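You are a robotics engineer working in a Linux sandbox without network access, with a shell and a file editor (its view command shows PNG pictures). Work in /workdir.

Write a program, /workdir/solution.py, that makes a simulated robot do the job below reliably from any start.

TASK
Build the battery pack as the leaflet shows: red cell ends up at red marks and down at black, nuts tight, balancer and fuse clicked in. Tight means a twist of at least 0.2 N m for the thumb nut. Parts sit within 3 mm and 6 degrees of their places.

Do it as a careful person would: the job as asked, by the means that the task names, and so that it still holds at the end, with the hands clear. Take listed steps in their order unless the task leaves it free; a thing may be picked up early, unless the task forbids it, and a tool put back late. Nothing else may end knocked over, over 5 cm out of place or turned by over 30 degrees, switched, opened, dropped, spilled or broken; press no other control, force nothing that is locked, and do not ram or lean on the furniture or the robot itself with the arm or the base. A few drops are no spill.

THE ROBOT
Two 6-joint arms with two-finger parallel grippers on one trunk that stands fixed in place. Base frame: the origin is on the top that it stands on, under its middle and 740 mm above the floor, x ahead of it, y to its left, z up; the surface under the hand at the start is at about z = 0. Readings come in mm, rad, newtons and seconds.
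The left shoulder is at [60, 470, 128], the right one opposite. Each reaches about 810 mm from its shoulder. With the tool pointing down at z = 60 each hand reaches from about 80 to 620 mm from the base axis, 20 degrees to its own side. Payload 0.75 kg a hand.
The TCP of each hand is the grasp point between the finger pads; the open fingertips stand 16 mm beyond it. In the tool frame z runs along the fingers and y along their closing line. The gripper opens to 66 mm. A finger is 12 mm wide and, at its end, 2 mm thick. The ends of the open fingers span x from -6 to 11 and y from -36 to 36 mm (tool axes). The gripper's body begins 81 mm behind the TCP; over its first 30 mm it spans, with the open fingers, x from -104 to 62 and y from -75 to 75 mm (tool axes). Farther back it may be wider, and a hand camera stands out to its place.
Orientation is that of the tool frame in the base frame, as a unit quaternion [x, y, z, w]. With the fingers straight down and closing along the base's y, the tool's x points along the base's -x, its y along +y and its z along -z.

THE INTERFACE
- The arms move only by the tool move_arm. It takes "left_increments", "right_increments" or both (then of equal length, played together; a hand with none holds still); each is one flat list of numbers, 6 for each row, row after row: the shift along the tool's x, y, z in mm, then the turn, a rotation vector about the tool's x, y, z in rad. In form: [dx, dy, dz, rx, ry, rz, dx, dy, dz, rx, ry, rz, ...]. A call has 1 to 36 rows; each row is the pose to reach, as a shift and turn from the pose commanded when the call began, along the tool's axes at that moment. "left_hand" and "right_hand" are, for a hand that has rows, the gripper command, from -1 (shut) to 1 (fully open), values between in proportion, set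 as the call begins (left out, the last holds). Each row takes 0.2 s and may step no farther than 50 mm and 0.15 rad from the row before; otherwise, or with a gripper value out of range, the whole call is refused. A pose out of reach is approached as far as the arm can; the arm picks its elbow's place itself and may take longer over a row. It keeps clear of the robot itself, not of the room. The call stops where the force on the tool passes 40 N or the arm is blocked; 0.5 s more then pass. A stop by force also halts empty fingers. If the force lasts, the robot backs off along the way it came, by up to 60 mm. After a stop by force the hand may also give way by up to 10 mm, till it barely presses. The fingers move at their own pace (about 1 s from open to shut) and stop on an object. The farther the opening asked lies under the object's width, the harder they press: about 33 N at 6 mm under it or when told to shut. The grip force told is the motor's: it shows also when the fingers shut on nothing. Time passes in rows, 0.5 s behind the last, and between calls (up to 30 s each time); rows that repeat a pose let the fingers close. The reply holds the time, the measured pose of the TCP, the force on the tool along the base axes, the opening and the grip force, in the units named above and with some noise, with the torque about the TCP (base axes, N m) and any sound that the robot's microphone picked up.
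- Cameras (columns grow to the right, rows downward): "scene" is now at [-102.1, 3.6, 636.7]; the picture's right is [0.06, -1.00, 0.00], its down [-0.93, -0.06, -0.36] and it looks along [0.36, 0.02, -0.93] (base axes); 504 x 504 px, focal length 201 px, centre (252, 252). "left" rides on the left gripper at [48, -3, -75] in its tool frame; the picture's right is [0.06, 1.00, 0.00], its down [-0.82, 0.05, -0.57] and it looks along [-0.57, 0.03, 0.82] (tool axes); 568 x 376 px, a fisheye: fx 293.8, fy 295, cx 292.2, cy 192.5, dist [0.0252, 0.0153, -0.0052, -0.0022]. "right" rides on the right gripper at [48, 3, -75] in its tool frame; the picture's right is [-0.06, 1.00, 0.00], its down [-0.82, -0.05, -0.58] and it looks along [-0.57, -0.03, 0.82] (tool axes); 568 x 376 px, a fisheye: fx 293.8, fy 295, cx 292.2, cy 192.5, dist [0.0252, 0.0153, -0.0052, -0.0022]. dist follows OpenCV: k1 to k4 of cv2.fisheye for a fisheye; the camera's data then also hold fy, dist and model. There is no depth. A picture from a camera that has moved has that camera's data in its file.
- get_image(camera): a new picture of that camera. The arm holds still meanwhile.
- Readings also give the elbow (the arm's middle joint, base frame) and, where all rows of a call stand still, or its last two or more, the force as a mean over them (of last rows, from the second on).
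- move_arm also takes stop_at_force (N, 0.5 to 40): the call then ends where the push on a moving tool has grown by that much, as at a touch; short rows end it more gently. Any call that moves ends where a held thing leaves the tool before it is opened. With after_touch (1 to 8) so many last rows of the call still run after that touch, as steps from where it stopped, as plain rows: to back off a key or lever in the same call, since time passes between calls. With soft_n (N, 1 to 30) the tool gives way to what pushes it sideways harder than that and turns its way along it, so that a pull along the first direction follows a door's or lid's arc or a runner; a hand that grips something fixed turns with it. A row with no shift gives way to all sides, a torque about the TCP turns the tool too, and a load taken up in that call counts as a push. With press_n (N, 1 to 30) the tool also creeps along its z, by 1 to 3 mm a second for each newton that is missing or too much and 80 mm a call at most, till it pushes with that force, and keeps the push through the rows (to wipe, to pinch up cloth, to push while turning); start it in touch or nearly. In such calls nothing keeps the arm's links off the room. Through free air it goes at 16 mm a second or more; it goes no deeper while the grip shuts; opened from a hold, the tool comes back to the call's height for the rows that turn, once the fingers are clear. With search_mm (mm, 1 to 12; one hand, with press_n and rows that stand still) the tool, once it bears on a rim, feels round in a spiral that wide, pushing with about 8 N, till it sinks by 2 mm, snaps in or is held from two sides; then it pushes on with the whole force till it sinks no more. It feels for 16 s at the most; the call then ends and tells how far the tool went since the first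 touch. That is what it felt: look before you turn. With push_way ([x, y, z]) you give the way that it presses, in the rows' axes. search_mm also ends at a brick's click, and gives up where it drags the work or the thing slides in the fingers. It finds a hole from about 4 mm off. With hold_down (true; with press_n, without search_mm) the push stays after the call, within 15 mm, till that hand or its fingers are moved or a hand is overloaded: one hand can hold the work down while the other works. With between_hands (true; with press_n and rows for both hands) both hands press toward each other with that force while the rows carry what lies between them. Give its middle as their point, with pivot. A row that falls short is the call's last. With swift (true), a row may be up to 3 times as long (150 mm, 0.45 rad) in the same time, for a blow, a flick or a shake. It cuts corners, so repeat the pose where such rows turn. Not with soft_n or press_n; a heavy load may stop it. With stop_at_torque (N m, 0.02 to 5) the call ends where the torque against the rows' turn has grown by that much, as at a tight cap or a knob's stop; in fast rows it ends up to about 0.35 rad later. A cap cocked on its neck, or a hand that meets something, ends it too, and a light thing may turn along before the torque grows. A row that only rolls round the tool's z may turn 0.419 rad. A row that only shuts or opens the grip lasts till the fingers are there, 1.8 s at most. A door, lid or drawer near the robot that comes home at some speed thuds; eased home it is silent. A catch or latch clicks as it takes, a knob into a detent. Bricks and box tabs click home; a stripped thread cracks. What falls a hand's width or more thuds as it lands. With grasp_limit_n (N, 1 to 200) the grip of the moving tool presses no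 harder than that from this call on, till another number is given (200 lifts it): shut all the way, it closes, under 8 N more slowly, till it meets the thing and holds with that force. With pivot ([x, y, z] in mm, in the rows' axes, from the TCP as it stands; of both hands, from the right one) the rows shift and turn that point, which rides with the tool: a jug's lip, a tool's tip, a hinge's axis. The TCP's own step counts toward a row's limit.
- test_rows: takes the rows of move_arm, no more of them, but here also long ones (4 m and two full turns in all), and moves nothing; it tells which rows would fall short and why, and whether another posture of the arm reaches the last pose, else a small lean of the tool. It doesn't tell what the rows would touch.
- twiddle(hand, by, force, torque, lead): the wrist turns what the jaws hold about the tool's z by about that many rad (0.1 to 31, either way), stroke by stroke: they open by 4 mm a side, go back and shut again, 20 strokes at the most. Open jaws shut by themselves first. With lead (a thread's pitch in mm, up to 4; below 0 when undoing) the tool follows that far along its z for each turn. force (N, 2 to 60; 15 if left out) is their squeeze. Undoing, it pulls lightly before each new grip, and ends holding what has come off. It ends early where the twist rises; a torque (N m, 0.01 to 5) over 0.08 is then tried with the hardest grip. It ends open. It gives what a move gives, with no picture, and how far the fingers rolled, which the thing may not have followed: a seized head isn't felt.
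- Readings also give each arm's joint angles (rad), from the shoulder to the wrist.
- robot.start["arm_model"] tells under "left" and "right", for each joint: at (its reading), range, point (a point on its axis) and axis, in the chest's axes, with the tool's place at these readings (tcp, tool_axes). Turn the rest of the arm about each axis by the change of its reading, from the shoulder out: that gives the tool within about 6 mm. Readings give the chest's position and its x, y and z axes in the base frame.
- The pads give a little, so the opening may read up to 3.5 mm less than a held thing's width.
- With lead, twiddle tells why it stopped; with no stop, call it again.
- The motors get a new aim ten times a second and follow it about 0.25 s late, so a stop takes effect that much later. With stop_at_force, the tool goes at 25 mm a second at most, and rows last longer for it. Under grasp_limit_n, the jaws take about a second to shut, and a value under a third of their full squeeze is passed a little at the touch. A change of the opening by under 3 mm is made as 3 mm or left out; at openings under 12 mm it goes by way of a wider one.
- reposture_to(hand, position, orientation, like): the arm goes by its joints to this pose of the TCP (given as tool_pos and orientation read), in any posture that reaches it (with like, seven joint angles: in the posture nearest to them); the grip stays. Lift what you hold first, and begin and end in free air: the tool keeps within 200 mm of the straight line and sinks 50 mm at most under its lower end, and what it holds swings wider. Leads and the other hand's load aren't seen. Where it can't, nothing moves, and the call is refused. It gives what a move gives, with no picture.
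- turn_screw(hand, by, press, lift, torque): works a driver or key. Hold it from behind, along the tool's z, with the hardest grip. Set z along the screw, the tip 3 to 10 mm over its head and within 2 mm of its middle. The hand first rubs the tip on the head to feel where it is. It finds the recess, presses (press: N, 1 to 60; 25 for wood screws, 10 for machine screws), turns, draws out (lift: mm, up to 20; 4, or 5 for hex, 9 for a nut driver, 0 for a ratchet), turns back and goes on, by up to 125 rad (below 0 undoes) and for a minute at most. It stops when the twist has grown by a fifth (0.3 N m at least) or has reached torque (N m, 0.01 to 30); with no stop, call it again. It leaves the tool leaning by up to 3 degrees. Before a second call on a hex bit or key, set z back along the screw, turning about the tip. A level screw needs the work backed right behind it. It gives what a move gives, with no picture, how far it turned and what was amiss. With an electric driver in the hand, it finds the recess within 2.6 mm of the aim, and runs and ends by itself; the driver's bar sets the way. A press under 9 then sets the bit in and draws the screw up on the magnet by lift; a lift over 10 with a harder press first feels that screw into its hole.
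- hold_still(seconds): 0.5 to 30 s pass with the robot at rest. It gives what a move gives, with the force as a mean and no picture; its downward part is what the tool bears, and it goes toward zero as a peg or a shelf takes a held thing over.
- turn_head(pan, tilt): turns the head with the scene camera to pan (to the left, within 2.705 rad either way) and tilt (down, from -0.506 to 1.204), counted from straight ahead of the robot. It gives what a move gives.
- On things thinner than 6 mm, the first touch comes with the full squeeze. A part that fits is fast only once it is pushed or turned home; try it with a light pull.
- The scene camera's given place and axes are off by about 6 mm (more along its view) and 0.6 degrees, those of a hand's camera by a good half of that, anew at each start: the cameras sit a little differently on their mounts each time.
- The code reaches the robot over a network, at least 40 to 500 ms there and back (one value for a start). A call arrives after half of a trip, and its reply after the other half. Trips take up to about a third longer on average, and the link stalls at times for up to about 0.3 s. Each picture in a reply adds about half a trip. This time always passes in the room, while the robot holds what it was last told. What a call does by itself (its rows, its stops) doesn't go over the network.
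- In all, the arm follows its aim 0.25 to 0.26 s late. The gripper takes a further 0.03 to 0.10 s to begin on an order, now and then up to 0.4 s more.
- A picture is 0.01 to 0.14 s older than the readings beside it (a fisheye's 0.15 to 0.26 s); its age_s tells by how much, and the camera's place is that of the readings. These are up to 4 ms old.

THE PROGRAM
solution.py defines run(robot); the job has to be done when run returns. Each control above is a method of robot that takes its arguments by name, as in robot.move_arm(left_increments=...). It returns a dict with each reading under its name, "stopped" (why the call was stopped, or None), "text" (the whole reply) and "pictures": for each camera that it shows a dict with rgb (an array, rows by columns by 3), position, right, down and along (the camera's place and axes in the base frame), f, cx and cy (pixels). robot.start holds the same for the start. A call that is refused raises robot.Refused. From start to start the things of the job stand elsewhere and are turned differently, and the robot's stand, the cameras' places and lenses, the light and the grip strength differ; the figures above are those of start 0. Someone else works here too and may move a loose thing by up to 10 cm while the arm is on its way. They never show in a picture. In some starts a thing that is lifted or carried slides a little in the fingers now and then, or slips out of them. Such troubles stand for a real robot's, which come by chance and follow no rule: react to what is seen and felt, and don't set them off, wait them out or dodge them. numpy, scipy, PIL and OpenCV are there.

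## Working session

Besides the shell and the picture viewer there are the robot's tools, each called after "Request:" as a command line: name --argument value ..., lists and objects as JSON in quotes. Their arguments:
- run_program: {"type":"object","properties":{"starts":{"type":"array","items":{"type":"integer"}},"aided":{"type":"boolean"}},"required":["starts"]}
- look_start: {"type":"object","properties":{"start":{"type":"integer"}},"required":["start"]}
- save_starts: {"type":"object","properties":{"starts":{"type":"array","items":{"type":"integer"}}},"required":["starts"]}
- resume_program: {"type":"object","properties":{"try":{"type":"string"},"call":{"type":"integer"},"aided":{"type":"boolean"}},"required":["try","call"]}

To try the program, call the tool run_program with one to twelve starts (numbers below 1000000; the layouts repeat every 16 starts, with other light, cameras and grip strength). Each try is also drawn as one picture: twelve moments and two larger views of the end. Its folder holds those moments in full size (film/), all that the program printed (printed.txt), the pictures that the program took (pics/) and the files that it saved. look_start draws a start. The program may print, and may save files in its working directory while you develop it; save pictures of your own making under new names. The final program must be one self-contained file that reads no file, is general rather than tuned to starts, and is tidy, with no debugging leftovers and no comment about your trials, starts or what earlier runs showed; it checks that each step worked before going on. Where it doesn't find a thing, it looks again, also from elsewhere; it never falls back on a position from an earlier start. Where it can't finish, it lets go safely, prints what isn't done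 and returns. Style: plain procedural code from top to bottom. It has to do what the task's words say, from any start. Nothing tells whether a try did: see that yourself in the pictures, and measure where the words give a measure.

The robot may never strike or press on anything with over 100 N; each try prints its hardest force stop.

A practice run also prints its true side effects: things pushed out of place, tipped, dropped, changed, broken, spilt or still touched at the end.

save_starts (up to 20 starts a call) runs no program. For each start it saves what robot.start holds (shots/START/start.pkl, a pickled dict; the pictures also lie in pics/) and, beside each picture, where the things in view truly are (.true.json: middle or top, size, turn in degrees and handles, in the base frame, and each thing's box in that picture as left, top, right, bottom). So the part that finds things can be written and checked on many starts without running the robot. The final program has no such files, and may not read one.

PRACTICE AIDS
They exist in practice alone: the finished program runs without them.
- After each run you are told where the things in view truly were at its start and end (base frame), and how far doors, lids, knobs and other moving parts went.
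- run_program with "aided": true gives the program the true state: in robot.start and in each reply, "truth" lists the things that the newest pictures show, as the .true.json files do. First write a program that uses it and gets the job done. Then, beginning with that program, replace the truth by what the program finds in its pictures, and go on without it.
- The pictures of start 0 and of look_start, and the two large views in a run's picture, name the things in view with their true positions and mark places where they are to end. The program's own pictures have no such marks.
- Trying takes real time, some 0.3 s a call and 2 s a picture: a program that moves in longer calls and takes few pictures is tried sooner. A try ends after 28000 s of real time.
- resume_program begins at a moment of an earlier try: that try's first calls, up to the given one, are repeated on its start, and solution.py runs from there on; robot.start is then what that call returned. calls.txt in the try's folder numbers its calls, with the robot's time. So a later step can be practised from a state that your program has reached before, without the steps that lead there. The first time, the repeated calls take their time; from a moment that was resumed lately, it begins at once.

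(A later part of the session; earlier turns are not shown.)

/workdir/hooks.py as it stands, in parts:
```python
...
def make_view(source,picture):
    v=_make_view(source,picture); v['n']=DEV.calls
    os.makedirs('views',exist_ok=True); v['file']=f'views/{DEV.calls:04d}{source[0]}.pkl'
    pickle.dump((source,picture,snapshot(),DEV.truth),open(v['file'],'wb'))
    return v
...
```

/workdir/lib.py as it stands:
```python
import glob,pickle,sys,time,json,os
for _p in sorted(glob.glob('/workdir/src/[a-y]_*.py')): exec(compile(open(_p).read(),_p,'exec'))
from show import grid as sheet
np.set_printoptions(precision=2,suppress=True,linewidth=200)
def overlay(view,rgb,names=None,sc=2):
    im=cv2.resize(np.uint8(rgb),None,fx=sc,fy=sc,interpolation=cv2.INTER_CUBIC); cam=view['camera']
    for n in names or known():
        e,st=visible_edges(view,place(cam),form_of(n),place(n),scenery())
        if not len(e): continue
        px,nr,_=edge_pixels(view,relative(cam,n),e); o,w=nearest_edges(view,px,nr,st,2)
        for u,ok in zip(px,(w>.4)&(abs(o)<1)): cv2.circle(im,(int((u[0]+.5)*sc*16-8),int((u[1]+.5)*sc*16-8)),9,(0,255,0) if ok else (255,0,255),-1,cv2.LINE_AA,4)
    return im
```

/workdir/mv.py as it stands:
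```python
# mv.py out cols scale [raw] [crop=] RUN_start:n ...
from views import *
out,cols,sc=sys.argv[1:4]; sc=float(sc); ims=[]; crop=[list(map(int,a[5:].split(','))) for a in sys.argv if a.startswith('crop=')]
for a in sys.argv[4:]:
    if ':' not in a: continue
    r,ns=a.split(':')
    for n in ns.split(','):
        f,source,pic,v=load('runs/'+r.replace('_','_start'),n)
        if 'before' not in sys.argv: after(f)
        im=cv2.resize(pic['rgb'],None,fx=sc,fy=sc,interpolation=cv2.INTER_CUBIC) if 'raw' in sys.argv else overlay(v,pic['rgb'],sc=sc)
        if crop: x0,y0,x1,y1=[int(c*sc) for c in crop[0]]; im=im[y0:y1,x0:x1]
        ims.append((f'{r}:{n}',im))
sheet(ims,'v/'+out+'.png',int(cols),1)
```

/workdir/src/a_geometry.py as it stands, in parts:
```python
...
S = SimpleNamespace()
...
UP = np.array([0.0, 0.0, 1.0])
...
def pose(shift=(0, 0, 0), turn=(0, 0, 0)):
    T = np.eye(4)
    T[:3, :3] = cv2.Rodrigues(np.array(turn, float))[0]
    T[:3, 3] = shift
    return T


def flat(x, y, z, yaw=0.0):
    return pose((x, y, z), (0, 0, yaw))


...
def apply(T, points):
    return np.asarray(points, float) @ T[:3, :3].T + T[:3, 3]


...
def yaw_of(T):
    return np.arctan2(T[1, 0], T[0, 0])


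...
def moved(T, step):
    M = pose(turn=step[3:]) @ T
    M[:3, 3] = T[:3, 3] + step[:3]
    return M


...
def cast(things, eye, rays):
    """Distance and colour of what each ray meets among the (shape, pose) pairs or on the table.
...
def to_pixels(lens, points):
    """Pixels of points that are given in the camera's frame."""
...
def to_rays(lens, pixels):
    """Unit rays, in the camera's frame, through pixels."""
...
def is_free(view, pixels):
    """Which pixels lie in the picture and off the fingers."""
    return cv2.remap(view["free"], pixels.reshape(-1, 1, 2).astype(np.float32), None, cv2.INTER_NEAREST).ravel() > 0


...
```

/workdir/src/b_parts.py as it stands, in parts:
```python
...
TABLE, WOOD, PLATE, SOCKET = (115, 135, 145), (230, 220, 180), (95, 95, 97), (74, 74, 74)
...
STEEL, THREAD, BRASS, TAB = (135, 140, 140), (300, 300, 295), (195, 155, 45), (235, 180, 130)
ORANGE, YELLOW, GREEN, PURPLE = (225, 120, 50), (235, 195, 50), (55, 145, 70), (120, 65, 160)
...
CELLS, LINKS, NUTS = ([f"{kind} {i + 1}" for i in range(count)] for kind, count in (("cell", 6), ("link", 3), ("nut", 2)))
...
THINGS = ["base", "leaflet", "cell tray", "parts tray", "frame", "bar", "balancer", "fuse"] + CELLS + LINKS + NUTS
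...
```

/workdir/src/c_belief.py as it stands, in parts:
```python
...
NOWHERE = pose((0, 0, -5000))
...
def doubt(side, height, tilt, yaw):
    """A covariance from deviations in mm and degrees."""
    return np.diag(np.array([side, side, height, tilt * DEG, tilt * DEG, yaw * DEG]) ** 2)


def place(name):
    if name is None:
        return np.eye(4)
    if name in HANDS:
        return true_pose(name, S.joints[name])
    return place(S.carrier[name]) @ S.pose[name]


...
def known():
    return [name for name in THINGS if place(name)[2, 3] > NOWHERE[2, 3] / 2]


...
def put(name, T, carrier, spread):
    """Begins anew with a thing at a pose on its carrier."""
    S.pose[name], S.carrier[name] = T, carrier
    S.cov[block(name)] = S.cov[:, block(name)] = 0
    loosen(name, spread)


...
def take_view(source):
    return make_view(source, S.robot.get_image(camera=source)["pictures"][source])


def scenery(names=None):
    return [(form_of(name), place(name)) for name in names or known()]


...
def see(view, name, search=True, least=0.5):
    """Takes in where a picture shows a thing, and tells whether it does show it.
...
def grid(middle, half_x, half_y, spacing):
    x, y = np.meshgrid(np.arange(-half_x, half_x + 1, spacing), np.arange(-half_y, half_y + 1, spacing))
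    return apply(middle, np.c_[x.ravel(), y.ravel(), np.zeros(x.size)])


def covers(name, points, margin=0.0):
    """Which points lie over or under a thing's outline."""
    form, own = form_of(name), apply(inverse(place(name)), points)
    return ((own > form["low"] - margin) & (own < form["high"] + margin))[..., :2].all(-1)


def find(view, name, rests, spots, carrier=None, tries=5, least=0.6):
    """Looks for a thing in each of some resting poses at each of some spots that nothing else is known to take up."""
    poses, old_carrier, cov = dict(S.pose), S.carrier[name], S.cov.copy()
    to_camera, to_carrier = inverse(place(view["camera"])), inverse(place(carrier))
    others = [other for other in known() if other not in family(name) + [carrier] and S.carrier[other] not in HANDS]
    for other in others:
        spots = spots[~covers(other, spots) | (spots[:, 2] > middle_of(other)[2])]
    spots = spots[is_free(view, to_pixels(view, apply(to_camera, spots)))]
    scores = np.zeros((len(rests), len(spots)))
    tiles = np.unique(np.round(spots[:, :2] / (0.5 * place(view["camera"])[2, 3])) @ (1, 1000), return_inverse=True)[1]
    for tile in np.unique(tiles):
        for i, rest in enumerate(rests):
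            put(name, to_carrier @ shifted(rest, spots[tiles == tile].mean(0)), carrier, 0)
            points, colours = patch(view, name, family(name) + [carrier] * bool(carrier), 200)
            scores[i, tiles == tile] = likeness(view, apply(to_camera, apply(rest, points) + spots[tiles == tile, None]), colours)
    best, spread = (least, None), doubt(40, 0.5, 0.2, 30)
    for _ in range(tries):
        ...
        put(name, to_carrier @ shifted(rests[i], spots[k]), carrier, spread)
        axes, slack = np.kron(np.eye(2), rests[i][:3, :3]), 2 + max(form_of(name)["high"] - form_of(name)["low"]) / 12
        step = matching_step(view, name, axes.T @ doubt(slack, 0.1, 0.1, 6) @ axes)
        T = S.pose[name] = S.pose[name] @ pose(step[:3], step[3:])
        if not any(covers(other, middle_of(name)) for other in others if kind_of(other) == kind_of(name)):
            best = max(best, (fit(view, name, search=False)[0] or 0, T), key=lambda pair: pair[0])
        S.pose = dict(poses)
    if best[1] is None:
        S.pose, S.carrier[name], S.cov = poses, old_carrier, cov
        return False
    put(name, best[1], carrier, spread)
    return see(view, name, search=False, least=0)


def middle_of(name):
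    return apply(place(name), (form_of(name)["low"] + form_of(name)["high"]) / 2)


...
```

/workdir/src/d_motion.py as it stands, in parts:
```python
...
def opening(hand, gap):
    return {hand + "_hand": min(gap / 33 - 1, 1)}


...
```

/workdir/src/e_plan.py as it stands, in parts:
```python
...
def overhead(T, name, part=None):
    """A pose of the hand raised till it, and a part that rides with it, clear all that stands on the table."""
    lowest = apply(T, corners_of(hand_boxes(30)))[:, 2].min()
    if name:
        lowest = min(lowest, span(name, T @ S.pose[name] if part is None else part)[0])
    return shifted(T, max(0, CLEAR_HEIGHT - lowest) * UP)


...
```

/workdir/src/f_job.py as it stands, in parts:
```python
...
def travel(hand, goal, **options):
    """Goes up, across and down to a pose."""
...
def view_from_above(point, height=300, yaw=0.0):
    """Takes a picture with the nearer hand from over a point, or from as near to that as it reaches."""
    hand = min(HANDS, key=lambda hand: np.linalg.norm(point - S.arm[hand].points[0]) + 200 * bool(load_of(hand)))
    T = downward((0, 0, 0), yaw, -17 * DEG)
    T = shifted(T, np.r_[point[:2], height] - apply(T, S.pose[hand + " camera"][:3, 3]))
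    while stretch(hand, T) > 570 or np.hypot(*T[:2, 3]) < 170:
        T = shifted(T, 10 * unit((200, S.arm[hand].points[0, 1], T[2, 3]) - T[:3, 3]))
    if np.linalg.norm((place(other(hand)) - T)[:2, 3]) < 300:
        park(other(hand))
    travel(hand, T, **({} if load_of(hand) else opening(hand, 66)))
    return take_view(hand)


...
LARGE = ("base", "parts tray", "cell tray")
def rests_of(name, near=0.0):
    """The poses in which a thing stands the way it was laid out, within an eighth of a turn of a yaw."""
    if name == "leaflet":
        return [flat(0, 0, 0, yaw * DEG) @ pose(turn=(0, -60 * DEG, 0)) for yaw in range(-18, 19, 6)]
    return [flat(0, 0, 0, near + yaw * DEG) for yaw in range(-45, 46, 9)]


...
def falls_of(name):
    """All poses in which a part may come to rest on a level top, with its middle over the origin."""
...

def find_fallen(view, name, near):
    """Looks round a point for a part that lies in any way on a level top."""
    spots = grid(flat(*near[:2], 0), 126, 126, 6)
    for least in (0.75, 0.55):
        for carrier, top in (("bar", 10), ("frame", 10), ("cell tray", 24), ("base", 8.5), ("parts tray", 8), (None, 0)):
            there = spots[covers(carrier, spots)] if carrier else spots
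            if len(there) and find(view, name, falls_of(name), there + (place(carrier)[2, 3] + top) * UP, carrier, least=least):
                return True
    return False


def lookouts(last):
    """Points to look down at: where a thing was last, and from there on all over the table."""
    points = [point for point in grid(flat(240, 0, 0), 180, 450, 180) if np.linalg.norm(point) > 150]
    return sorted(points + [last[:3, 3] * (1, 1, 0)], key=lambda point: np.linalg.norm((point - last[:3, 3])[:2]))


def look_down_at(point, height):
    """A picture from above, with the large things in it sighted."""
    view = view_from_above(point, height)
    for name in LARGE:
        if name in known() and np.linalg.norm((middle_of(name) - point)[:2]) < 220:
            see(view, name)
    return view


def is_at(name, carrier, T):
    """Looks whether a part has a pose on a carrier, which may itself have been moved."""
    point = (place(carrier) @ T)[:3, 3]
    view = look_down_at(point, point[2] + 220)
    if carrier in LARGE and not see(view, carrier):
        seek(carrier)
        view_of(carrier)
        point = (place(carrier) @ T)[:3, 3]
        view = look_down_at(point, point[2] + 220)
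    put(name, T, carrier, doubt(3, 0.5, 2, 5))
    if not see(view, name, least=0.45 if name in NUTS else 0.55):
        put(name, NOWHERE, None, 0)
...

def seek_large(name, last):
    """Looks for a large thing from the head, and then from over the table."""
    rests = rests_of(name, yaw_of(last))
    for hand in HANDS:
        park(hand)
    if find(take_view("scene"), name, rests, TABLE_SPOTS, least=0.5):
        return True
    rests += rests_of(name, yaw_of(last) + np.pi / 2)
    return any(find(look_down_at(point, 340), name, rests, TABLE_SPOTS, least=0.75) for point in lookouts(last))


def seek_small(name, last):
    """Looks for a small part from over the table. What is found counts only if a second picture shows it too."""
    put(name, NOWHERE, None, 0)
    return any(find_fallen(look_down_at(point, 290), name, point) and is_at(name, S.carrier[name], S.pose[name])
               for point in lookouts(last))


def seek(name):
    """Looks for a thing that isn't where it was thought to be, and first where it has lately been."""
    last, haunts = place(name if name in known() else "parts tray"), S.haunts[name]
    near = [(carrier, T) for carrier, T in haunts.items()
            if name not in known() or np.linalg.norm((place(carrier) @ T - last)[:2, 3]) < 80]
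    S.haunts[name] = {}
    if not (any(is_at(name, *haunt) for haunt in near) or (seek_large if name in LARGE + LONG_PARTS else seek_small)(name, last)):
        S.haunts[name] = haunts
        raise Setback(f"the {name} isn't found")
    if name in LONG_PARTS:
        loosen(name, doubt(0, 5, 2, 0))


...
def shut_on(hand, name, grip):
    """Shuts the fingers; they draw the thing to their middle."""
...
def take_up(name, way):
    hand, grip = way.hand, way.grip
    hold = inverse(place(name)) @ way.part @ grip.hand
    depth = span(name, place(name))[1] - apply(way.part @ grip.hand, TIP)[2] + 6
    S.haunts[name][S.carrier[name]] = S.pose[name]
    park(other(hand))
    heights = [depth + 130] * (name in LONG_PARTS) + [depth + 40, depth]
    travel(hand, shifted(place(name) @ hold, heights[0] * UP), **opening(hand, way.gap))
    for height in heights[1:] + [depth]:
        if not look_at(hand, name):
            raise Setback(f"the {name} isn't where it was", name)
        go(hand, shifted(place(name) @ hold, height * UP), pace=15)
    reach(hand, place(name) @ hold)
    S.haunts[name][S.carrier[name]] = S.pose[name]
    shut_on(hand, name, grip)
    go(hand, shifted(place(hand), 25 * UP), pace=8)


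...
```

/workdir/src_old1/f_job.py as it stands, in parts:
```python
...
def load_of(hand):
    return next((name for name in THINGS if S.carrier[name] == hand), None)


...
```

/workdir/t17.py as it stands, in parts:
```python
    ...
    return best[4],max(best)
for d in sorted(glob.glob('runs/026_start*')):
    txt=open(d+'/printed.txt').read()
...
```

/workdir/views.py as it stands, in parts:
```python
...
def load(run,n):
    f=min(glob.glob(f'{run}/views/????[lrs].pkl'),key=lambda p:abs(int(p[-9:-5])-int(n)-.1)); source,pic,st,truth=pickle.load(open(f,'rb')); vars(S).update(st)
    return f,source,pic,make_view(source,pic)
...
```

```bash
cd /workdir; cat build.py; echo ------; cat hooks.py; echo ------; cat dev1.py; echo ------; cat mock.py; echo -----; cat mq.sh; ls runs | tail -30
```

```text
import sys,glob
parts=sorted(glob.glob('/workdir/src/[a-y]_*.py'))
text=''.join(open(p).read() for p in parts)
for extra in sys.argv[1:]: text+='\n\n'+open(extra).read()
open('/workdir/solution.py','w').write(text)
------
# ---- development hooks
import pickle,time,os,sys,traceback,glob
np.set_printoptions(precision=1,suppress=True,linewidth=200)
DEV=SimpleNamespace(calls=0,views=[],log=[],t0=time.time(),truth=None,quiet=False)
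def snapshot(): return {k:(dict(v) if isinstance(v,dict) else v.copy() if isinstance(v,np.ndarray) else v) for k,v in vars(S).items() if k not in('robot','reply')}
def mark(tag):
    pickle.dump((DEV.calls,snapshot()),open(f'mark_{tag}.pkl','wb')); print(f'== mark {tag} call {DEV.calls} t={S.reply.get("time_s")} real={time.time()-DEV.t0:.0f}')
def restore(path,robot):
    DEV.calls,st=pickle.load(open(path,'rb')); vars(S).update(st); S.robot=robot; note(robot.start)
def resume(robot):
    """restores the newest mark whose readings match this start; returns its tag"""
    for path in sorted(glob.glob('/workdir/runs/*/mark_*.pkl'),key=os.path.getmtime,reverse=True):
        st=pickle.load(open(path,'rb'))[1]
        if 'read' in st: continue
        S.arm=st['arm']
        if all(np.linalg.norm(forward(h,st['joints'][h])[0][:3,3]-robot.start[h+'_tool_pos'])<2.5 for h in HANDS):
            print('resumed',path); restore(path,robot); return path.split('mark_')[1][:-4]
    raise RuntimeError('no mark '+str([robot.start[h+'_tool_pos'] for h in HANDS])+str(len(glob.glob('/workdir/runs/*/mark_*.pkl'))))
def six(d): return np.r_[d[:3],d[3:]/DEG]
class Spy:
    def __init__(s,r): s.r=r; s.start=r.start; s.Refused=r.Refused
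    def __getattr__(s,n):
        f=getattr(s.r,n)
        def g(**k):
            out=f(**k); DEV.calls+=1
            if out.get('truth'): DEV.truth=out['truth']
            if n!='get_image':
                h='left' if 'left_increments' in k or k.get('hand')=='left' else 'right'
                opts={a:b for a,b in k.items() if not a.endswith('increments')}
                extra=[l for l in out['text'].split('\n') if not l.startswith(('left','right','time','chest','head'))]
                DEV.log.append((DEV.calls,n,k,{a:b for a,b in out.items() if a!='pictures'}))
                print(f"   [{DEV.calls}] {n[:4]} {h[0]} r{len(k.get(h+'_increments',[]))//6} {opts or ''} t={out['time_s']} p={out[h+'_tool_pos']} F={out[h+'_contact_force']} gap={out[h+'_finger_gap']} {out['stopped'] or ''} {' '.join(extra)[:300]}")
            return out
        return g
_make_view=make_view
def make_view(source,picture):
    v=_make_view(source,picture); v['n']=DEV.calls
    os.makedirs('views',exist_ok=True); v['file']=f'views/{DEV.calls:04d}{source[0]}.pkl'
    pickle.dump((source,picture,snapshot(),DEV.truth),open(v['file'],'wb'))
    return v
_see=see;_fit=fit
def fit(view,name,search=True):
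    r=_fit(view,name,search); DEV.share=r[0]; return r
def see(view,name,*a,**k):
    if not view.get('said'): view['said']=1; h=view['camera'][:-7]; h in HANDS and print(f"   <{view['n']}> {h} offsets",S.pose[h]/DEG)
    before=relative(view['camera'],name); t=time.time(); r=_see(view,name,*a,**k)
    d=apart(np.eye(4),inverse(before)@relative(view['camera'],name))
    if DEV.share is not None: print(f"   <{view['n']}> {name}: {DEV.share:.2f} {'' if r else 'NOT SEEN'} step {six(d)} ({time.time()-t:.1f}s)")
    else: print(f"   <{view['n']}> {name}: out of sight")
    pickle.dump((dict(S.pose),dict(S.carrier)),open(view['file']+'.after','wb'))
    return r
def guarded(body):
    def run(robot):
        try: body(Spy(robot))
        except Exception: traceback.print_exc(file=sys.stdout)
        finally:
            pickle.dump(DEV.log,open('calls.pkl','wb')); print(' '*1900); print('real',round(time.time()-DEV.t0),'calls',DEV.calls)
    return run
------
def tell(kinds):
    out=[]
    for t in DEV.truth or []:
        if t.get('name') in kinds: out.append(f"{t['name'].split()[-1]} {t['centre']} {t['foot_top_z']} {t['yaw']} {t['tilt']}")
    if out: print('  TRUE','; '.join(out).replace('.0',''))
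_do_step=do_step
def do_step(kind,seat):
    DEV.step=getattr(DEV,'step',-1)+1
    print('---',DEV.step,kind); _do_step(kind,seat); mark(DEV.step)
    if kind in('nut','tight nuts','balancer','fuse'): tell(('thumb nut','pack base','clamp bar','balancer module','fuse'))
_turn_nut=turn_nut
def turn_nut(hand,nut,angle,pace,twist):
    if pace<0.1: tell(('thumb nut','pack base'))
    r=_turn_nut(hand,nut,angle,pace,twist)
    print(f"TURN {nut} lim {twist:.2f} stop {r} twist {S.reply[hand+'_wrist_torque'][2]-np.mean(S.friction[hand] or [0]):.2f} count {S.pose[nut][2,3]:.2f}"); return r
_seen_height=seen_height
def seen_height(view,nut):
    h=_seen_height(view,nut); print(f'HEIGHT {h} {S.pose[nut][2,3]:.1f}'); return h
_find=find
def find(view,name,*a,**k):
    t=time.time(); r=_find(view,name,*a,**k); print(f"   <{view['n']}> FIND {name} {r} {place(name)[:3,3]} ({time.time()-t:.1f}s)"); return r
_run=run
def body(robot):
    if robot.start['time_s']==0: return _run(robot)
    global begin,survey,STEPS
    DEV.step=int(resume(robot)); begin=lambda r:None; survey=lambda:None; STEPS=STEPS[DEV.step+1:]
    _run(robot)
run=guarded(body)
------
"""kinematic stand-in for the robot: python3 mock.py layout [first_step] [event ...]"""
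import sys,os,pickle,copy,time,types,numpy as np,cv2
os.chdir('/workdir')
import t3 as W
from scipy.spatial.transform import Rotation
k=int(sys.argv[1]); first=int(sys.argv[2]); EVENTS=sys.argv[3:]
W.setup(k); WS=W.S; rng=np.random.default_rng(k)
for h in W.HANDS: WS.pose[h]=rng.normal(size=6)*np.array([.3,.4,.5,1.5,1.5,1.5])*W.DEG
for n in W.CELLS: W.carry(n,'cell tray')
for n in W.LINKS+W.NUTS+['balancer','fuse']: W.carry(n,'parts tray')
class Refused(Exception): pass
class Robot:
    Refused=Refused
    def __init__(s):
        s.s0=pickle.load(open(f'shots/{k}/start.pkl','rb')); s.aim=dict(WS.joints); s.t=0; s.held={}; s.rays={}; s.tq={h:0 for h in W.HANDS}; s.z={}
        s.start=dict(s.s0); s.start['pictures']={c:s.render(c) for c in('scene','left','right')}
    def render(s,c):
        p=dict(s.s0['pictures'][c]); T=W.place(c+' camera'); H,Wd=p['rgb'].shape[:2]
        if c not in s.rays: s.rays[c]=W.to_rays(p,np.stack(np.meshgrid(np.arange(Wd),np.arange(H)),-1).reshape(-1,2))
        col=W.cast(W.scenery(),T[:3,3],s.rays[c]@T[:3,:3].T)[1][:,0].reshape(H,Wd,3)
        im=np.ascontiguousarray(np.clip(col,0,255).astype(np.uint8))
        if c!='scene':
            for side in(1,-1):
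                px=W.to_pixels(p,W.apply(W.inverse(WS.pose[c+' camera']),W.finger_outline(side,WS.gap[c])))
                cv2.fillPoly(im,[np.int32(np.r_[px,[[side*2000,2000],[side*2000,px[0,1]]]]*16)],(35,35,35),cv2.LINE_AA,4)
        p['rgb']=cv2.GaussianBlur(im,(0,0),.7); return p
    def reply(s,stopped=None,**more):
        r=dict(stopped=stopped,time_s=round(s.t,1),text='',**more)
        for h in W.HANDS:
            T=W.forward(h,WS.joints[h])[0]; j=np.zeros(7); j[W.JOINTS]=WS.joints[h]
            r.update({h+'_tool_pos':T[:3,3].round(1).tolist(),h+'_orientation':Rotation.from_matrix(T[:3,:3]).as_quat().tolist(),h+'_finger_gap':round(WS.gap[h],1),h+'_joint angles':j.tolist(),
               h+'_contact_force':[0,0,0],h+'_wrist_torque':[0,0,s.tq[h]],h+'_grasp_force':30.*(h in s.held)})
        return r
    def get_image(s,camera): s.t+=1; return dict(pictures={camera:s.render(camera)},stopped=None,text="")
    def release(s,h):
        n=s.held.pop(h,None)
        if n and WS.carrier[n]==h:
            if n in s.held.values(): return W.carry(n,W.other(h))
            W.carry(n,'base')
            for kind,seat in W.STEPS:
                if kind==W.kind_of(n) and np.linalg.norm((WS.pose[n]-seat)[:3,3])<5: WS.pose[n][:3,3]=seat[:3,3]
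    def grip(s,h,gap):
        if gap>WS.gap[h]+1: s.release(h); WS.gap[h]=gap; return
        if h in s.held: return
        T=W.place(h); best=None
        for n in W.THINGS[4:]:
            ds=[min(W.cast([(W.form_of(n),W.place(n))],W.apply(T,(x,-sg*WS.gap[h]/2,z)),sg*T[None,:3,1])[0][0] for x in(-2,0,2,6) for z in(7,9,10.5,12,13.5,15.5)) for sg in(1,-1)]
            if sum(ds)<WS.gap[h]-gap: best=n,ds
        if not best: WS.gap[h]=gap; return
        n,ds=best; WS.gap[h]-=sum(ds)+.8; s.held[h]=n
        if n not in s.z: W.carry(n,h); WS.pose[n][1,3]-=(ds[0]-ds[1])/2
    def move_arm(s,**kw):
        h='left' if 'left_increments' in kw else 'right'; rows=np.array(kw[h+'_increments']).reshape(-1,6); more={}; stopped=None
        if len(rows)>36: raise Refused('rows')
        if h+'_hand' in kw: s.grip(h,(kw[h+'_hand']+1)*33)
        T0=W.forward(h,s.aim[h])[0]; last=np.eye(4); n=s.held.get(h); s.tq[h]=.12; tw=0
        for r in rows:
            M=W.pose(r[:3],r[3:]); d=W.apart(np.eye(4),W.inverse(last)@M); last=M
            if np.linalg.norm(d[:3])>50 or np.linalg.norm(d[3:])>(.419 if np.linalg.norm(d[3:5])<.01 else .15): raise Refused(f'step {d}')
            s.aim[h]=W.backward(h,T0@M,s.aim[h]); s.t+=.2
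            WS.joints[h]=np.clip(WS.joints[h],s.aim[h]-W.DEAD_BAND,s.aim[h]+W.DEAD_BAND)
            if n in W.NUTS and n not in s.z and abs(d[5])>.2 and np.linalg.norm(d[:3])<1: s.z[n]=115; WS.joints[h]=WS.joints[h].copy(); W.put(n,W.flat(W.ROW,108*np.sign(W.relative('base',n)[1,3]),115),'base',0)
            if n in s.z:
                s.z[n]-=d[5]/6.283; WS.pose[n][2,3]=s.z[n]; tw=max(0,(108.8-s.z[n])*1.6); s.tq[h]=.12+tw
                if tw>kw.get('stop_at_torque',9): stopped='torque'; break
            if 'press_n' in kw and n in W.HOLDERS and np.linalg.norm(W.relative('base',n)[:3,3]-(W.SOCKET_ROW,55 if n=='balancer' else -55,14))<4: more['heard']='snap'; stopped='sank'
            for e in list(EVENTS):
                what,name,*a=e.split(':'); name=name.replace('_',' ')
                if what=='drop' and n and W.kind_of(n)==name and W.place(n)[2,3]>50:
                    EVENTS.remove(e); s.held.pop(h); WS.gap[h]=0; rest=W.falls_of(n); rest=rest[int(a[3])%len(rest)]
                    W.put(n,W.shifted(rest,np.r_[W.place(n)[:2,3]+(float(a[0]),float(a[1])),float(a[2])]),None,0); print('EVENT',e,W.place(n)[:3,3]); n=None
                    stopped=f'stopped in row 1 ({h} hand): the held thing left the tool'; s.aim[h]=WS.joints[h]
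                if what=='move' and s.t>float(a[3]) and np.linalg.norm(W.place(h)[:3,3]-W.place(name)[:3,3])<200:
                    EVENTS.remove(e); W.carry(name,None); WS.pose[name]=W.shifted(WS.pose[name],(float(a[0]),float(a[1]),float(a[2]))); print('EVENT',e)
            if stopped: break
        s.t+=.8; return s.reply(stopped,**more)
steps=[]
for kind,seat in W.STEPS[:first]:
    if seat is not None:
        n=W.next_part(kind,seat); seat=W.flat(*seat[:2,3],109) if kind=='nut' else seat; W.put(n,seat,'base',0); WS.built[n]=seat; steps.append((n,seat))
robot=Robot()
for n,_ in steps:
    if n in W.NUTS: robot.z[n]=109.3
import glob
G={'__name__':'sol'}
exec(compile(''.join(open(p).read() for p in sorted(glob.glob('src/[a-y]_*.py')))+open('hooks.py').read()+open('dev1.py').read(),'mocksol','exec'),G)
os.makedirs(f'/tmp/mock{os.getpid()}',exist_ok=True); os.chdir(f'/tmp/mock{os.getpid()}')
if first:
    def survey():
        for h in W.HANDS: G['calibrate'](h,robot.start['pictures'][h])
        for n in W.known(): G['put'](n,WS.pose[n].copy(),WS.carrier[n],G['doubt'](1,.5,.3,.3))
        G['S'].built=dict(steps)
    G['survey']=survey
G['STEPS']=G['STEPS'][first:int(os.environ.get('LAST',99))]
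G['run'](robot)
print({n:W.relative('base',n)[:3,3].round(0).tolist() for n in W.THINGS[4:]})
-----
export OMP_NUM_THREADS=1
( LAST=10 python3 -u mock.py 4 7 drop:link:20:10:8:25 drop:link:-120:40:0:47 move:parts_tray:60:-70:0:230 > /tmp/q2.txt 2>&1
python3 -u mock.py 5 14 drop:balancer:-30:10:8:45 drop:fuse:-20:-30:8:50 > /tmp/q3.txt 2>&1 
LAST=1 python3 -u mock.py 3 0 drop:cell:-110:-20:0:5 > /tmp/q1.txt 2>&1 ) &
LAST=8 python3 -u mock.py 6 6 move:frame:-40:70:0:0 move:base:30:-60:0:40 > /tmp/q4.txt 2>&1
LAST=14 python3 -u mock.py 7 11 drop:nut:10:20:8:1 > /tmp/q5.txt 2>&1
wait
023_start1
024_start16
024_start17
024_start18
024_start19
024_start20
024_start21
024_start22
024_start23
024_start24
024_start25
024_start26
024_start27
025_start16
026_start16
026_start17
026_start18
026_start19
026_start20
026_start21
026_start22
026_start23
026_start24
026_start25
026_start26
026_start27
027_start18
027_start22
027_start26
027_start27
```

```bash
cd /workdir; rm -rf src_old6; cp -r src src_old6; python3 - <<'E'
import re
p='src/c_belief.py'; s=open(p).read()
s=s.replace('''    """Looks for a thing in each of some resting poses at each of some spots that nothing else is known to take up."""''',
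'''    """Looks for a thing in each of some resting poses at each of some spots that nothing else is known to take up.
    Returns the share of its edges that fit, or 0 if it isn't found."""''')
s=s.replace('''    spots = spots[is_free(view, to_pixels(view, apply(to_camera, spots)))]
''','''    spots = spots[is_free(view, to_pixels(view, apply(to_camera, spots)))] if len(spots) else spots
''')
s=s.replace('''        S.pose, S.carrier[name], S.cov = poses, old_carrier, cov
        return False
    put(name, best[1], carrier, spread)
    return see(view, name, search=False, least=0)
''','''        S.pose, S.carrier[name], S.cov = poses, old_carrier, cov
        return 0
    put(name, best[1], carrier, spread)
    see(view, name, search=False, least=0)
    return best[0]
''')
open(p,'w').write(s)
p='src/f_job.py'; s=open(p).read()
a=s.index('def find_fallen'); b=s.index('def lookouts')
s=s[:a]+'''def find_fallen(view, name, near, reach):
    """Looks round a point for a part that lies in any way on a level top."""
    spots, least = grid(flat(*near[:2], 0), reach, reach, 6), 0.55
    put(name, NOWHERE, None, 0)
    for carrier, top in ((None, 0), ("parts tray", 8), ("base", 8.5), ("cell tray", 24), ("frame", 10), ("bar", 10)):
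        there = spots[covers(carrier, spots)] + (place(carrier)[2, 3] + top) * UP if carrier else spots
        least = find(view, name, falls_of(name), there, carrier, least=least) or least
    return name in known()


'''+s[b:]
a=s.index('def look_down_at'); b=s.index('def seek_large')
s=s[:a]+'''def look_down_at(point, height):
    """A picture from above, with the large things in it sighted, or found anew if they have been moved."""
    view = view_from_above(point, height)
    for name in LARGE:
        if name in known() and np.linalg.norm((middle_of(name) - point)[:2]) < 220 and not see(view, name):
            find(view, name, rests_of(name, yaw_of(place(name))), grid(place(name), 108, 108, 12), least=0.7)
    return view


def is_at(name, carrier, T):
    """Looks whether a part has a pose on a carrier."""
    point = (place(carrier) @ T)[:3, 3]
    view = look_down_at(point, point[2] + 220)
    put(name, T, carrier, doubt(3, 0.5, 2, 5))
    if not see(view, name, least=0.45 if name in NUTS else 0.55) or np.linalg.norm((S.pose[name] - T)[:3, 3]) > 8:
        put(name, NOWHERE, None, 0)
    return name in known()


'''+s[b:]
a=s.index('def seek_small'); b=s.index('def seek(name)')
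s=s[:a]+'''def seek_small(name, last):
    """Looks for a small part from over the table. What is found counts only if a closer picture shows it too."""
    for point in lookouts(last):
        if find_fallen(look_down_at(point, 290), name, point, 126):
            point = middle_of(name)
            if find_fallen(look_down_at(point, point[2] + 200), name, point, 18):
                return True
    return False


'''+s[b:]
s=s.replace('''    S.haunts[name][S.carrier[name]] = S.pose[name]
    shut_on(hand, name, grip)
''','''    S.haunts[name] = {} if name in LINKS + NUTS else {S.carrier[name]: S.pose[name]}
    shut_on(hand, name, grip)
''')
open(p,'w').write(s)
E
cat t15.py; ls runs/026_start17/views | head -20; sed -n 1,30p t20.py
```

```text
import re,glob,sys,numpy as np,collections
D=collections.defaultdict(list)
for d in sorted(glob.glob(f'runs/{sys.argv[1]}_start*')):
    step='survey'
    for l in open(d+'/printed.txt'):
        if l.startswith('---'): step=l.split()[2]
        if l.startswith('Setback'): break
        m=re.match(r' +<(\d+)> ([a-z ]+?)( \d)?: ([\d.]+)',l)
        if m: D[m[2],step].append((float(m[4]),d.split('start')[1]+':'+m[1]))
for k in sorted(D):
    v=sorted(D[k]); print(k,len(v),'med',v[len(v)//2][0],' '.join(f'{a}@{b}' for a,b in v[:3] if a<0.62))
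0000l.pkl
0000r.pkl
0000s.pkl
0000s.pkl.after
0002r.pkl
0002r.pkl.after
0004l.pkl
0004l.pkl.after
0006l.pkl
0006l.pkl.after
0009l.pkl
0009l.pkl.after
0011l.pkl
0011l.pkl.after
0017l.pkl
0017l.pkl.after
0019l.pkl
0019l.pkl.after
0024l.pkl
0024l.pkl.after
# Mahalanobis size of the first fit of each view
from views import *
import re,collections
D=collections.defaultdict(list)
for d in sorted(glob.glob(f'runs/{sys.argv[1]}_start*')):
    txt=open(d+'/printed.txt').read(); txt=txt.split('Setback')[0]; done=set(); step='survey'
    for l in txt.split('\n'):
        if l.startswith('---'): step=l.split()[2]
        m=re.match(r' +<(\d+)> ([a-z ]+?(?: \d)?): ([\d.]+) +step \[(.*?)\]',l)
        if not m or int(m[1]) in done or int(m[1])<2: continue
        n=int(m[1]); done.add(n)
        f=glob.glob(f'{d}/views/{n:04d}?.pkl')[0]; source,pic,st,tr=pickle.load(open(f,'rb')); vars(S).update(st)
        if m[2] not in known(): continue
        x=np.array(m[4].split(),float); x[3:]*=DEG; sp=gain_of(source+' camera',m[2])[1]+np.diag([.05,.05,.05,.001,.001,.001])**2
        D[kind_of(m[2]),step in('nut','tight')].append((round(float(np.sqrt(x@inverse(sp)@x)),1),round(float(np.linalg.norm(x[:2])),1),d[-2:]+':'+str(n)))
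for k in sorted(D):
    v=sorted(D[k]); print(k,len(v),'med',v[len(v)//2][0],v[-5:],'| far',sorted(v,key=lambda t:t[1])[-3:])
```

```bash
cd /workdir; python3 - <<'E'
p='src/f_job.py'; s=open(p).read()
s=s.replace('''    travel(hand, T, **({} if load_of(hand) else opening(hand, 66)))
    return take_view(hand)''','''    travel(hand, overhead(T, load_of(hand)), **({} if load_of(hand) else opening(hand, 66)))
    return take_view(hand)''')
s=s.replace("look_down_at(point, point[2] + 200), name, point, 18","look_down_at(point, point[2] + 220), name, point, 18")
open(p,'w').write(s)
E
cat views.py; cat > t21.py <<'E'
# find_fallen on real survey pictures
from views import *
import time
for d in sorted(glob.glob(f'runs/{sys.argv[1]}_start*'))[int(sys.argv[2])::int(sys.argv[3])]:
    fs=sorted(glob.glob(d+'/views/000[1-9]?.pkl'))[:3]
    full=pickle.load(open(fs[2]+'.after','rb'))
    for f,names in ((fs[0],('link 1','nut 1','nut 2')),(fs[1],('link 1','nut 1','cell 1')),(fs[2],('link 1','nut 1','fuse'))):
        for name in names:
            source,pic,st,tr=pickle.load(open(f,'rb')); vars(S).update(st); po,ca=pickle.load(open(f+'.after','rb'))
            S.pose,S.carrier=dict(po),dict(ca); S.cov=pickle.load(open(fs[2],'rb'))[2]['cov'].copy()
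            for n in THINGS:
                if n not in known(): S.pose[n],S.carrier[n]=full[0][n],full[1][n]
            view=make_view(source,pic); was=place(name); near=place(source+' camera')[:3,3]; t=time.time()
            shares=[]
            import views
            def spy(*a,**k):
                r=_f(*a,**k); shares.append(round(r,2)); return r
            g=find_fallen.__globals__; _f=g['find']; g['find']=spy
            ok=find_fallen(view,name,near,126); g['find']=_f
            print(d[-2:],f[-9:-4],name,'true dist from view',np.linalg.norm((was[:3,3]-near)[:2]).round(),'->',ok and (S.carrier[name],(place(name)-was)[:3,3].round(0).tolist(),round(place(name)[2,2],1)),shares,round(time.time()-t),flush=True)
E
export OMP_NUM_THREADS=1; (timeout 500 python3 t21.py 026 0 4 > /tmp/a.txt 2>&1 & timeout 500 python3 t21.py 026 2 4 > /tmp/b.txt 2>&1; wait); cat /tmp/a.txt /tmp/b.txt
```

```text
# python3 views.py RUN out.png cols scale [raw] [crop=x0,y0,x1,y1] n...
from lib import *
import lib
def load(run,n):
    f=min(glob.glob(f'{run}/views/????[lrs].pkl'),key=lambda p:abs(int(p[-9:-5])-int(n)-.1)); source,pic,st,truth=pickle.load(open(f,'rb')); vars(S).update(st)
    return f,source,pic,make_view(source,pic)
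def after(f):
    if os.path.exists(f+'.after'):
        x=pickle.load(open(f+'.after','rb'))
        if isinstance(x,dict): S.pose=x
        else: S.pose,S.carrier=x
if __name__=='__main__':
    run,out,cols,sc=sys.argv[1:5]; ims=[]; raw='raw' in sys.argv; sc=float(sc)
    crop=[list(map(int,a[5:].split(','))) for a in sys.argv if a.startswith('crop=')]
    for n in [a for a in sys.argv[5:] if a.isdigit()]:
        f,source,pic,v=load(run,n)
        after(f)
        im=cv2.resize(pic['rgb'],None,fx=sc,fy=sc,interpolation=cv2.INTER_CUBIC) if raw else overlay(v,pic['rgb'],sc=sc)
        if crop: x0,y0,x1,y1=[int(c*sc) for c in crop[0]]; im=im[y0:y1,x0:x1]
        ims.append((n,im))
    sheet(ims,out,int(cols),1)
16 0002r link 1 true dist from view 87.0 -> ('parts tray', [-1.0, 2.0, 14.0], np.float64(-1.0)) [0, np.float64(0.85), 0, 0, 0, 0] 7
16 0002r nut 1 true dist from view 69.0 -> ('parts tray', [2.0, -2.0, 14.0], np.float64(-1.0)) [0, np.float64(0.89), 0, 0, 0, 0] 3
16 0002r nut 2 true dist from view 95.0 -> ('parts tray', [2.0, -1.0, 14.0], np.float64(-1.0)) [0, np.float64(0.61), 0, 0, 0, 0] 4
16 0004l link 1 true dist from view 667.0 -> False [0, 0, 0, 0, 0, 0] 8
16 0004l nut 1 true dist from view 633.0 -> (None, [-79.0, 715.0, 5.0], np.float64(-0.0)) [np.float64(0.89), 0, 0, 0, 0, 0] 3
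16 0004l cell 1 true dist from view 57.0 -> False [0, 0, 0, 0, 0, 0] 6
16 0007l link 1 true dist from view 367.0 -> ('base', [62.0, 384.0, 10.0], np.float64(0.0)) [0, 0, np.float64(0.67), 0, 0, 0] 14
16 0007l nut 1 true dist from view 335.0 -> False [0, 0, 0, 0, 0, 0] 7
16 0007l fuse true dist from view 278.0 -> False [0, 0, 0, 0, 0, 0] 15
20 0002r link 1 true dist from view 89.0 -> ('parts tray', [-1.0, 2.0, 13.0], np.float64(-1.0)) [0, np.float64(0.89), 0, 0, 0, 0] 10
20 0002r nut 1 true dist from view 101.0 -> ('parts tray', [1.0, -1.0, 14.0], np.float64(-1.0)) [0, np.float64(0.8), 0, 0, 0, 0] 6
20 0002r nut 2 true dist from view 76.0 -> ('parts tray', [1.0, -1.0, 14.0], np.float64(-1.0)) [0, np.float64(0.92), 0, 0, 0, 0] 5
20 0004l link 1 true dist from view 649.0 -> False [0, 0, 0, 0, 0, 0] 14
20 0004l nut 1 true dist from view 647.0 -> False [0, 0, 0, 0, 0, 0] 8
20 0004l cell 1 true dist from view 62.0 -> False [0, 0, 0, 0, 0, 0] 8
20 0006l link 1 true dist from view 395.0 -> False [0, 0, 0, 0, 0, 0] 17
20 0006l nut 1 true dist from view 397.0 -> ('base', [-59.0, 374.0, 14.0], np.float64(-0.0)) [0, 0, np.float64(0.65), 0, 0, 0] 8
20 0006l fuse true dist from view 291.0 -> False [0, 0, 0, 0, 0, 0] 12
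24 0002r link 1 true dist from view 89.0 -> ('parts tray', [-3.0, -4.0, -1.0], np.float64(1.0)) [0, np.float64(0.96), 0, 0, 0, 0] 7
24 0002r nut 1 true dist from view 72.0 -> ('parts tray', [2.0, -4.0, -0.0], np.float64(1.0)) [np.float64(0.56), np.float64(0.97), 0, 0, 0, 0] 3
24 0002r nut 2 true dist from view 99.0 -> (None, [-108.0, -25.0, 5.0], np.float64(-0.0)) [np.float64(0.56), 0, 0, 0, 0, 0] 4
24 0004l link 1 true dist from view 636.0 -> (None, [1.0, 707.0, 7.0], np.float64(-1.0)) [np.float64(1.0), 0, 0, 0, 0, 0] 7
24 0004l nut 1 true dist from view 615.0 -> False [0, 0, 0, 0, 0, 0] 8
24 0004l cell 1 true dist from view 54.0 -> False [0, 0, 0, 0, 0, 0] 9
24 0006r link 1 true dist from view 341.0 -> ('base', [52.0, 375.0, 10.0], np.float64(-0.0)) [0, 0, np.float64(0.78), 0, 0, 0] 16
24 0006r nut 1 true dist from view 319.0 -> False [0, 0, 0, 0, 0, 0] 8
24 0006r fuse true dist from view 262.0 -> False [0, 0, 0, 0, 0, 0] 12
18 0002r link 1 true dist from view 74.0 -> ('parts tray', [0.0, -0.0, -0.0], np.float64(1.0)) [0, np.float64(0.87), 0, 0, 0, 0] 7
18 0002r nut 1 true dist from view 78.0 -> ('parts tray', [0.0, -0.0, -0.0], np.float64(1.0)) [0, np.float64(0.94), 0, 0, 0, 0] 4
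18 0002r nut 2 true dist from view 98.0 -> ('parts tray', [-30.0, 100.0, 14.0], np.float64(-1.0)) [0, np.float64(0.56), 0, 0, 0, 0] 4
18 0004l link 1 true dist from view 476.0 -> ('cell tray', [-11.0, 406.0, 30.0], np.float64(-1.0)) [0, 0, 0, np.float64(0.9), 0, 0] 10
18 0004l nut 1 true dist from view 614.0 -> ('cell tray', [-9.0, 620.0, 28.0], np.float64(-0.0)) [0, 0, 0, np.float64(0.67), 0, 0] 7
18 0004l cell 1 true dist from view 57.0 -> False [0, 0, 0, 0, 0, 0] 8
18 0006r link 1 true dist from view 81.0 -> ('parts tray', [-0.0, -0.0, -0.0], np.float64(1.0)) [0, np.float64(1.0), 0, 0, 0, 0] 10
18 0006r nut 1 true dist from view 68.0 -> ('parts tray', [1.0, -1.0, 14.0], np.float64(-1.0)) [0, np.float64(0.92), 0, 0, 0, 0] 5
18 0006r fuse true dist from view 40.0 -> ('parts tray', [0.0, 0.0, -2.0], np.float64(1.0)) [0, np.float64(0.87), 0, 0, 0, 0] 11
22 0002r link 1 true dist from view 75.0 -> ('parts tray', [-0.0, 1.0, 14.0], np.float64(-1.0)) [0, np.float64(0.97), 0, 0, 0, 0] 10
22 0002r nut 1 true dist from view 58.0 -> ('parts tray', [1.0, -1.0, 14.0], np.float64(-1.0)) [0, np.float64(0.93), 0, 0, 0, 0] 6
22 0002r nut 2 true dist from view 80.0 -> ('parts tray', [0.0, 0.0, -0.0], np.float64(1.0)) [0, np.float64(0.76), 0, 0, 0, 0] 8
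22 0004l link 1 true dist from view 650.0 -> (None, [103.0, 715.0, 6.0], np.float64(-1.0)) [np.float64(0.59), 0, 0, 0, 0, 0] 16
22 0004l nut 1 true dist from view 610.0 -> ('cell tray', [18.0, 670.0, 28.0], np.float64(-0.0)) [0, 0, 0, np.float64(0.63), 0, 0] 10
22 0004l cell 1 true dist from view 53.0 -> False [0, 0, 0, 0, 0, 0] 9
22 0006l link 1 true dist from view 390.0 -> False [0, 0, 0, 0, 0, 0] 13
22 0006l nut 1 true dist from view 352.0 -> False [0, 0, 0, 0, 0, 0] 6
22 0006l fuse true dist from view 295.0 -> False [0, 0, 0, 0, 0, 0] 9
26 0002r link 1 true dist from view 83.0 -> ('parts tray', [-5.0, -4.0, 0.0], np.float64(1.0)) [np.float64(0.75), np.float64(0.96), 0, 0, 0, 0] 6
26 0002r nut 1 true dist from view 67.0 -> ('parts tray', [2.0, -3.0, 14.0], np.float64(-1.0)) [0, np.float64(0.92), 0, 0, 0, 0] 2
26 0002r nut 2 true dist from view 91.0 -> ('parts tray', [2.0, -1.0, -0.0], np.float64(1.0)) [0, np.float64(0.67), 0, 0, 0, 0] 3
26 0004l link 1 true dist from view 451.0 -> (None, [-16.0, 390.0, 7.0], np.float64(-1.0)) [np.float64(1.0), 0, 0, 0, 0, 0] 6
26 0004l nut 1 true dist from view 581.0 -> ('cell tray', [-88.0, 525.0, 28.0], np.float64(0.0)) [0, 0, 0, np.float64(0.64), 0, 0] 8
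26 0004l cell 1 true dist from view 56.0 -> False [0, 0, 0, 0, 0, 0] 9
26 0007l link 1 true dist from view 194.0 -> False [0, 0, 0, 0, 0, 0] 14
26 0007l nut 1 true dist from view 331.0 -> ('base', [-37.0, 396.0, 14.0], np.float64(0.0)) [0, 0, np.float64(0.65), 0, 0, 0] 7
26 0007l fuse true dist from view 276.0 -> False [0, 0, 0, 0, 0, 0] 13
```

```bash
cd /workdir; cat > t22.py <<'E'
# colour offsets per material on real survey pictures
from views import *
M=np.array([[1/3,1,0],[1/3,-1,-1],[1/3,0,1]])
hue=lambda c:np.log(c+12)@M
for d in sorted(glob.glob(f'runs/026_start*')):
    fs=sorted(glob.glob(d+'/views/000[1-9]?.pkl'))[:3]
    f=fs[0]
    source,pic,st,tr=pickle.load(open(f,'rb')); vars(S).update(st); S.pose,S.carrier=pickle.load(open(f+'.after','rb'))
    view=make_view(source,pic); T=place(source+' camera')
    px=np.stack(np.meshgrid(np.arange(2,566,2),np.arange(2,374,2)),-1).reshape(-1,2); px=px[is_free(view,px)]
    rays=to_rays(view,px)@T[:3,:3].T; dep,col=cast(scenery(),T[:3,3],rays); seen=view['image'][px[:,1],px[:,0]]
    out=[]
    for n,c in dict(TABLE=TABLE,WOOD=WOOD,PLATE=PLATE,ORANGE=ORANGE,TAB=TAB,BRASS=BRASS,GREEN=GREEN,YELLOW=YELLOW).items():
        m=abs(col[:,0]-c).max(1)<3
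        if m.sum()>10: out.append(f"{n} {np.round(np.median(hue(seen[m])-hue(col[m,0]),0),2)}".replace('  ',' '))
    np.set_printoptions(precision=2)
    print(d[-2:],' '.join(out))
E
python3 t22.py; python3 mv.py a 4 0.8 raw 026_16:2,4 026_24:2,4 026_18:4 026_26:2,4 026_22:2
```

```text
Traceback (most recent call last):
  File "/workdir/t22.py", line 10, in <module>
    px=np.stack(np.meshgrid(np.arange(2,566,2),np.arange(2,374,2)),-1).reshape(-1,2); px=px[is_free(view,px)]
                                                                                            ~~~~~~~^^^^^^^^^
  File "/workdir/src/a_geometry.py", line 231, in is_free
    return cv2.remap(view["free"], pixels.reshape(-1, 1, 2).astype(np.float32), None, cv2.INTER_NEAREST).ravel() > 0
           ~~~~~~~~~^^^^^^^^^^^^^^^^^^^^^^^^^^^^^^^^^^^^^^^^^^^^^^^^^^^^^^^^^^^^^^^^^^^^^^^^^^^^^^^^^^^^
cv2.error: OpenCV(4.12.0) /io/opencv/modules/imgproc/src/imgwarp.cpp:1713: error: (-215:Assertion failed) dst.cols < SHRT_MAX && dst.rows < SHRT_MAX && src.cols < SHRT_MAX && src.rows < SHRT_MAX in function 'remap'
```

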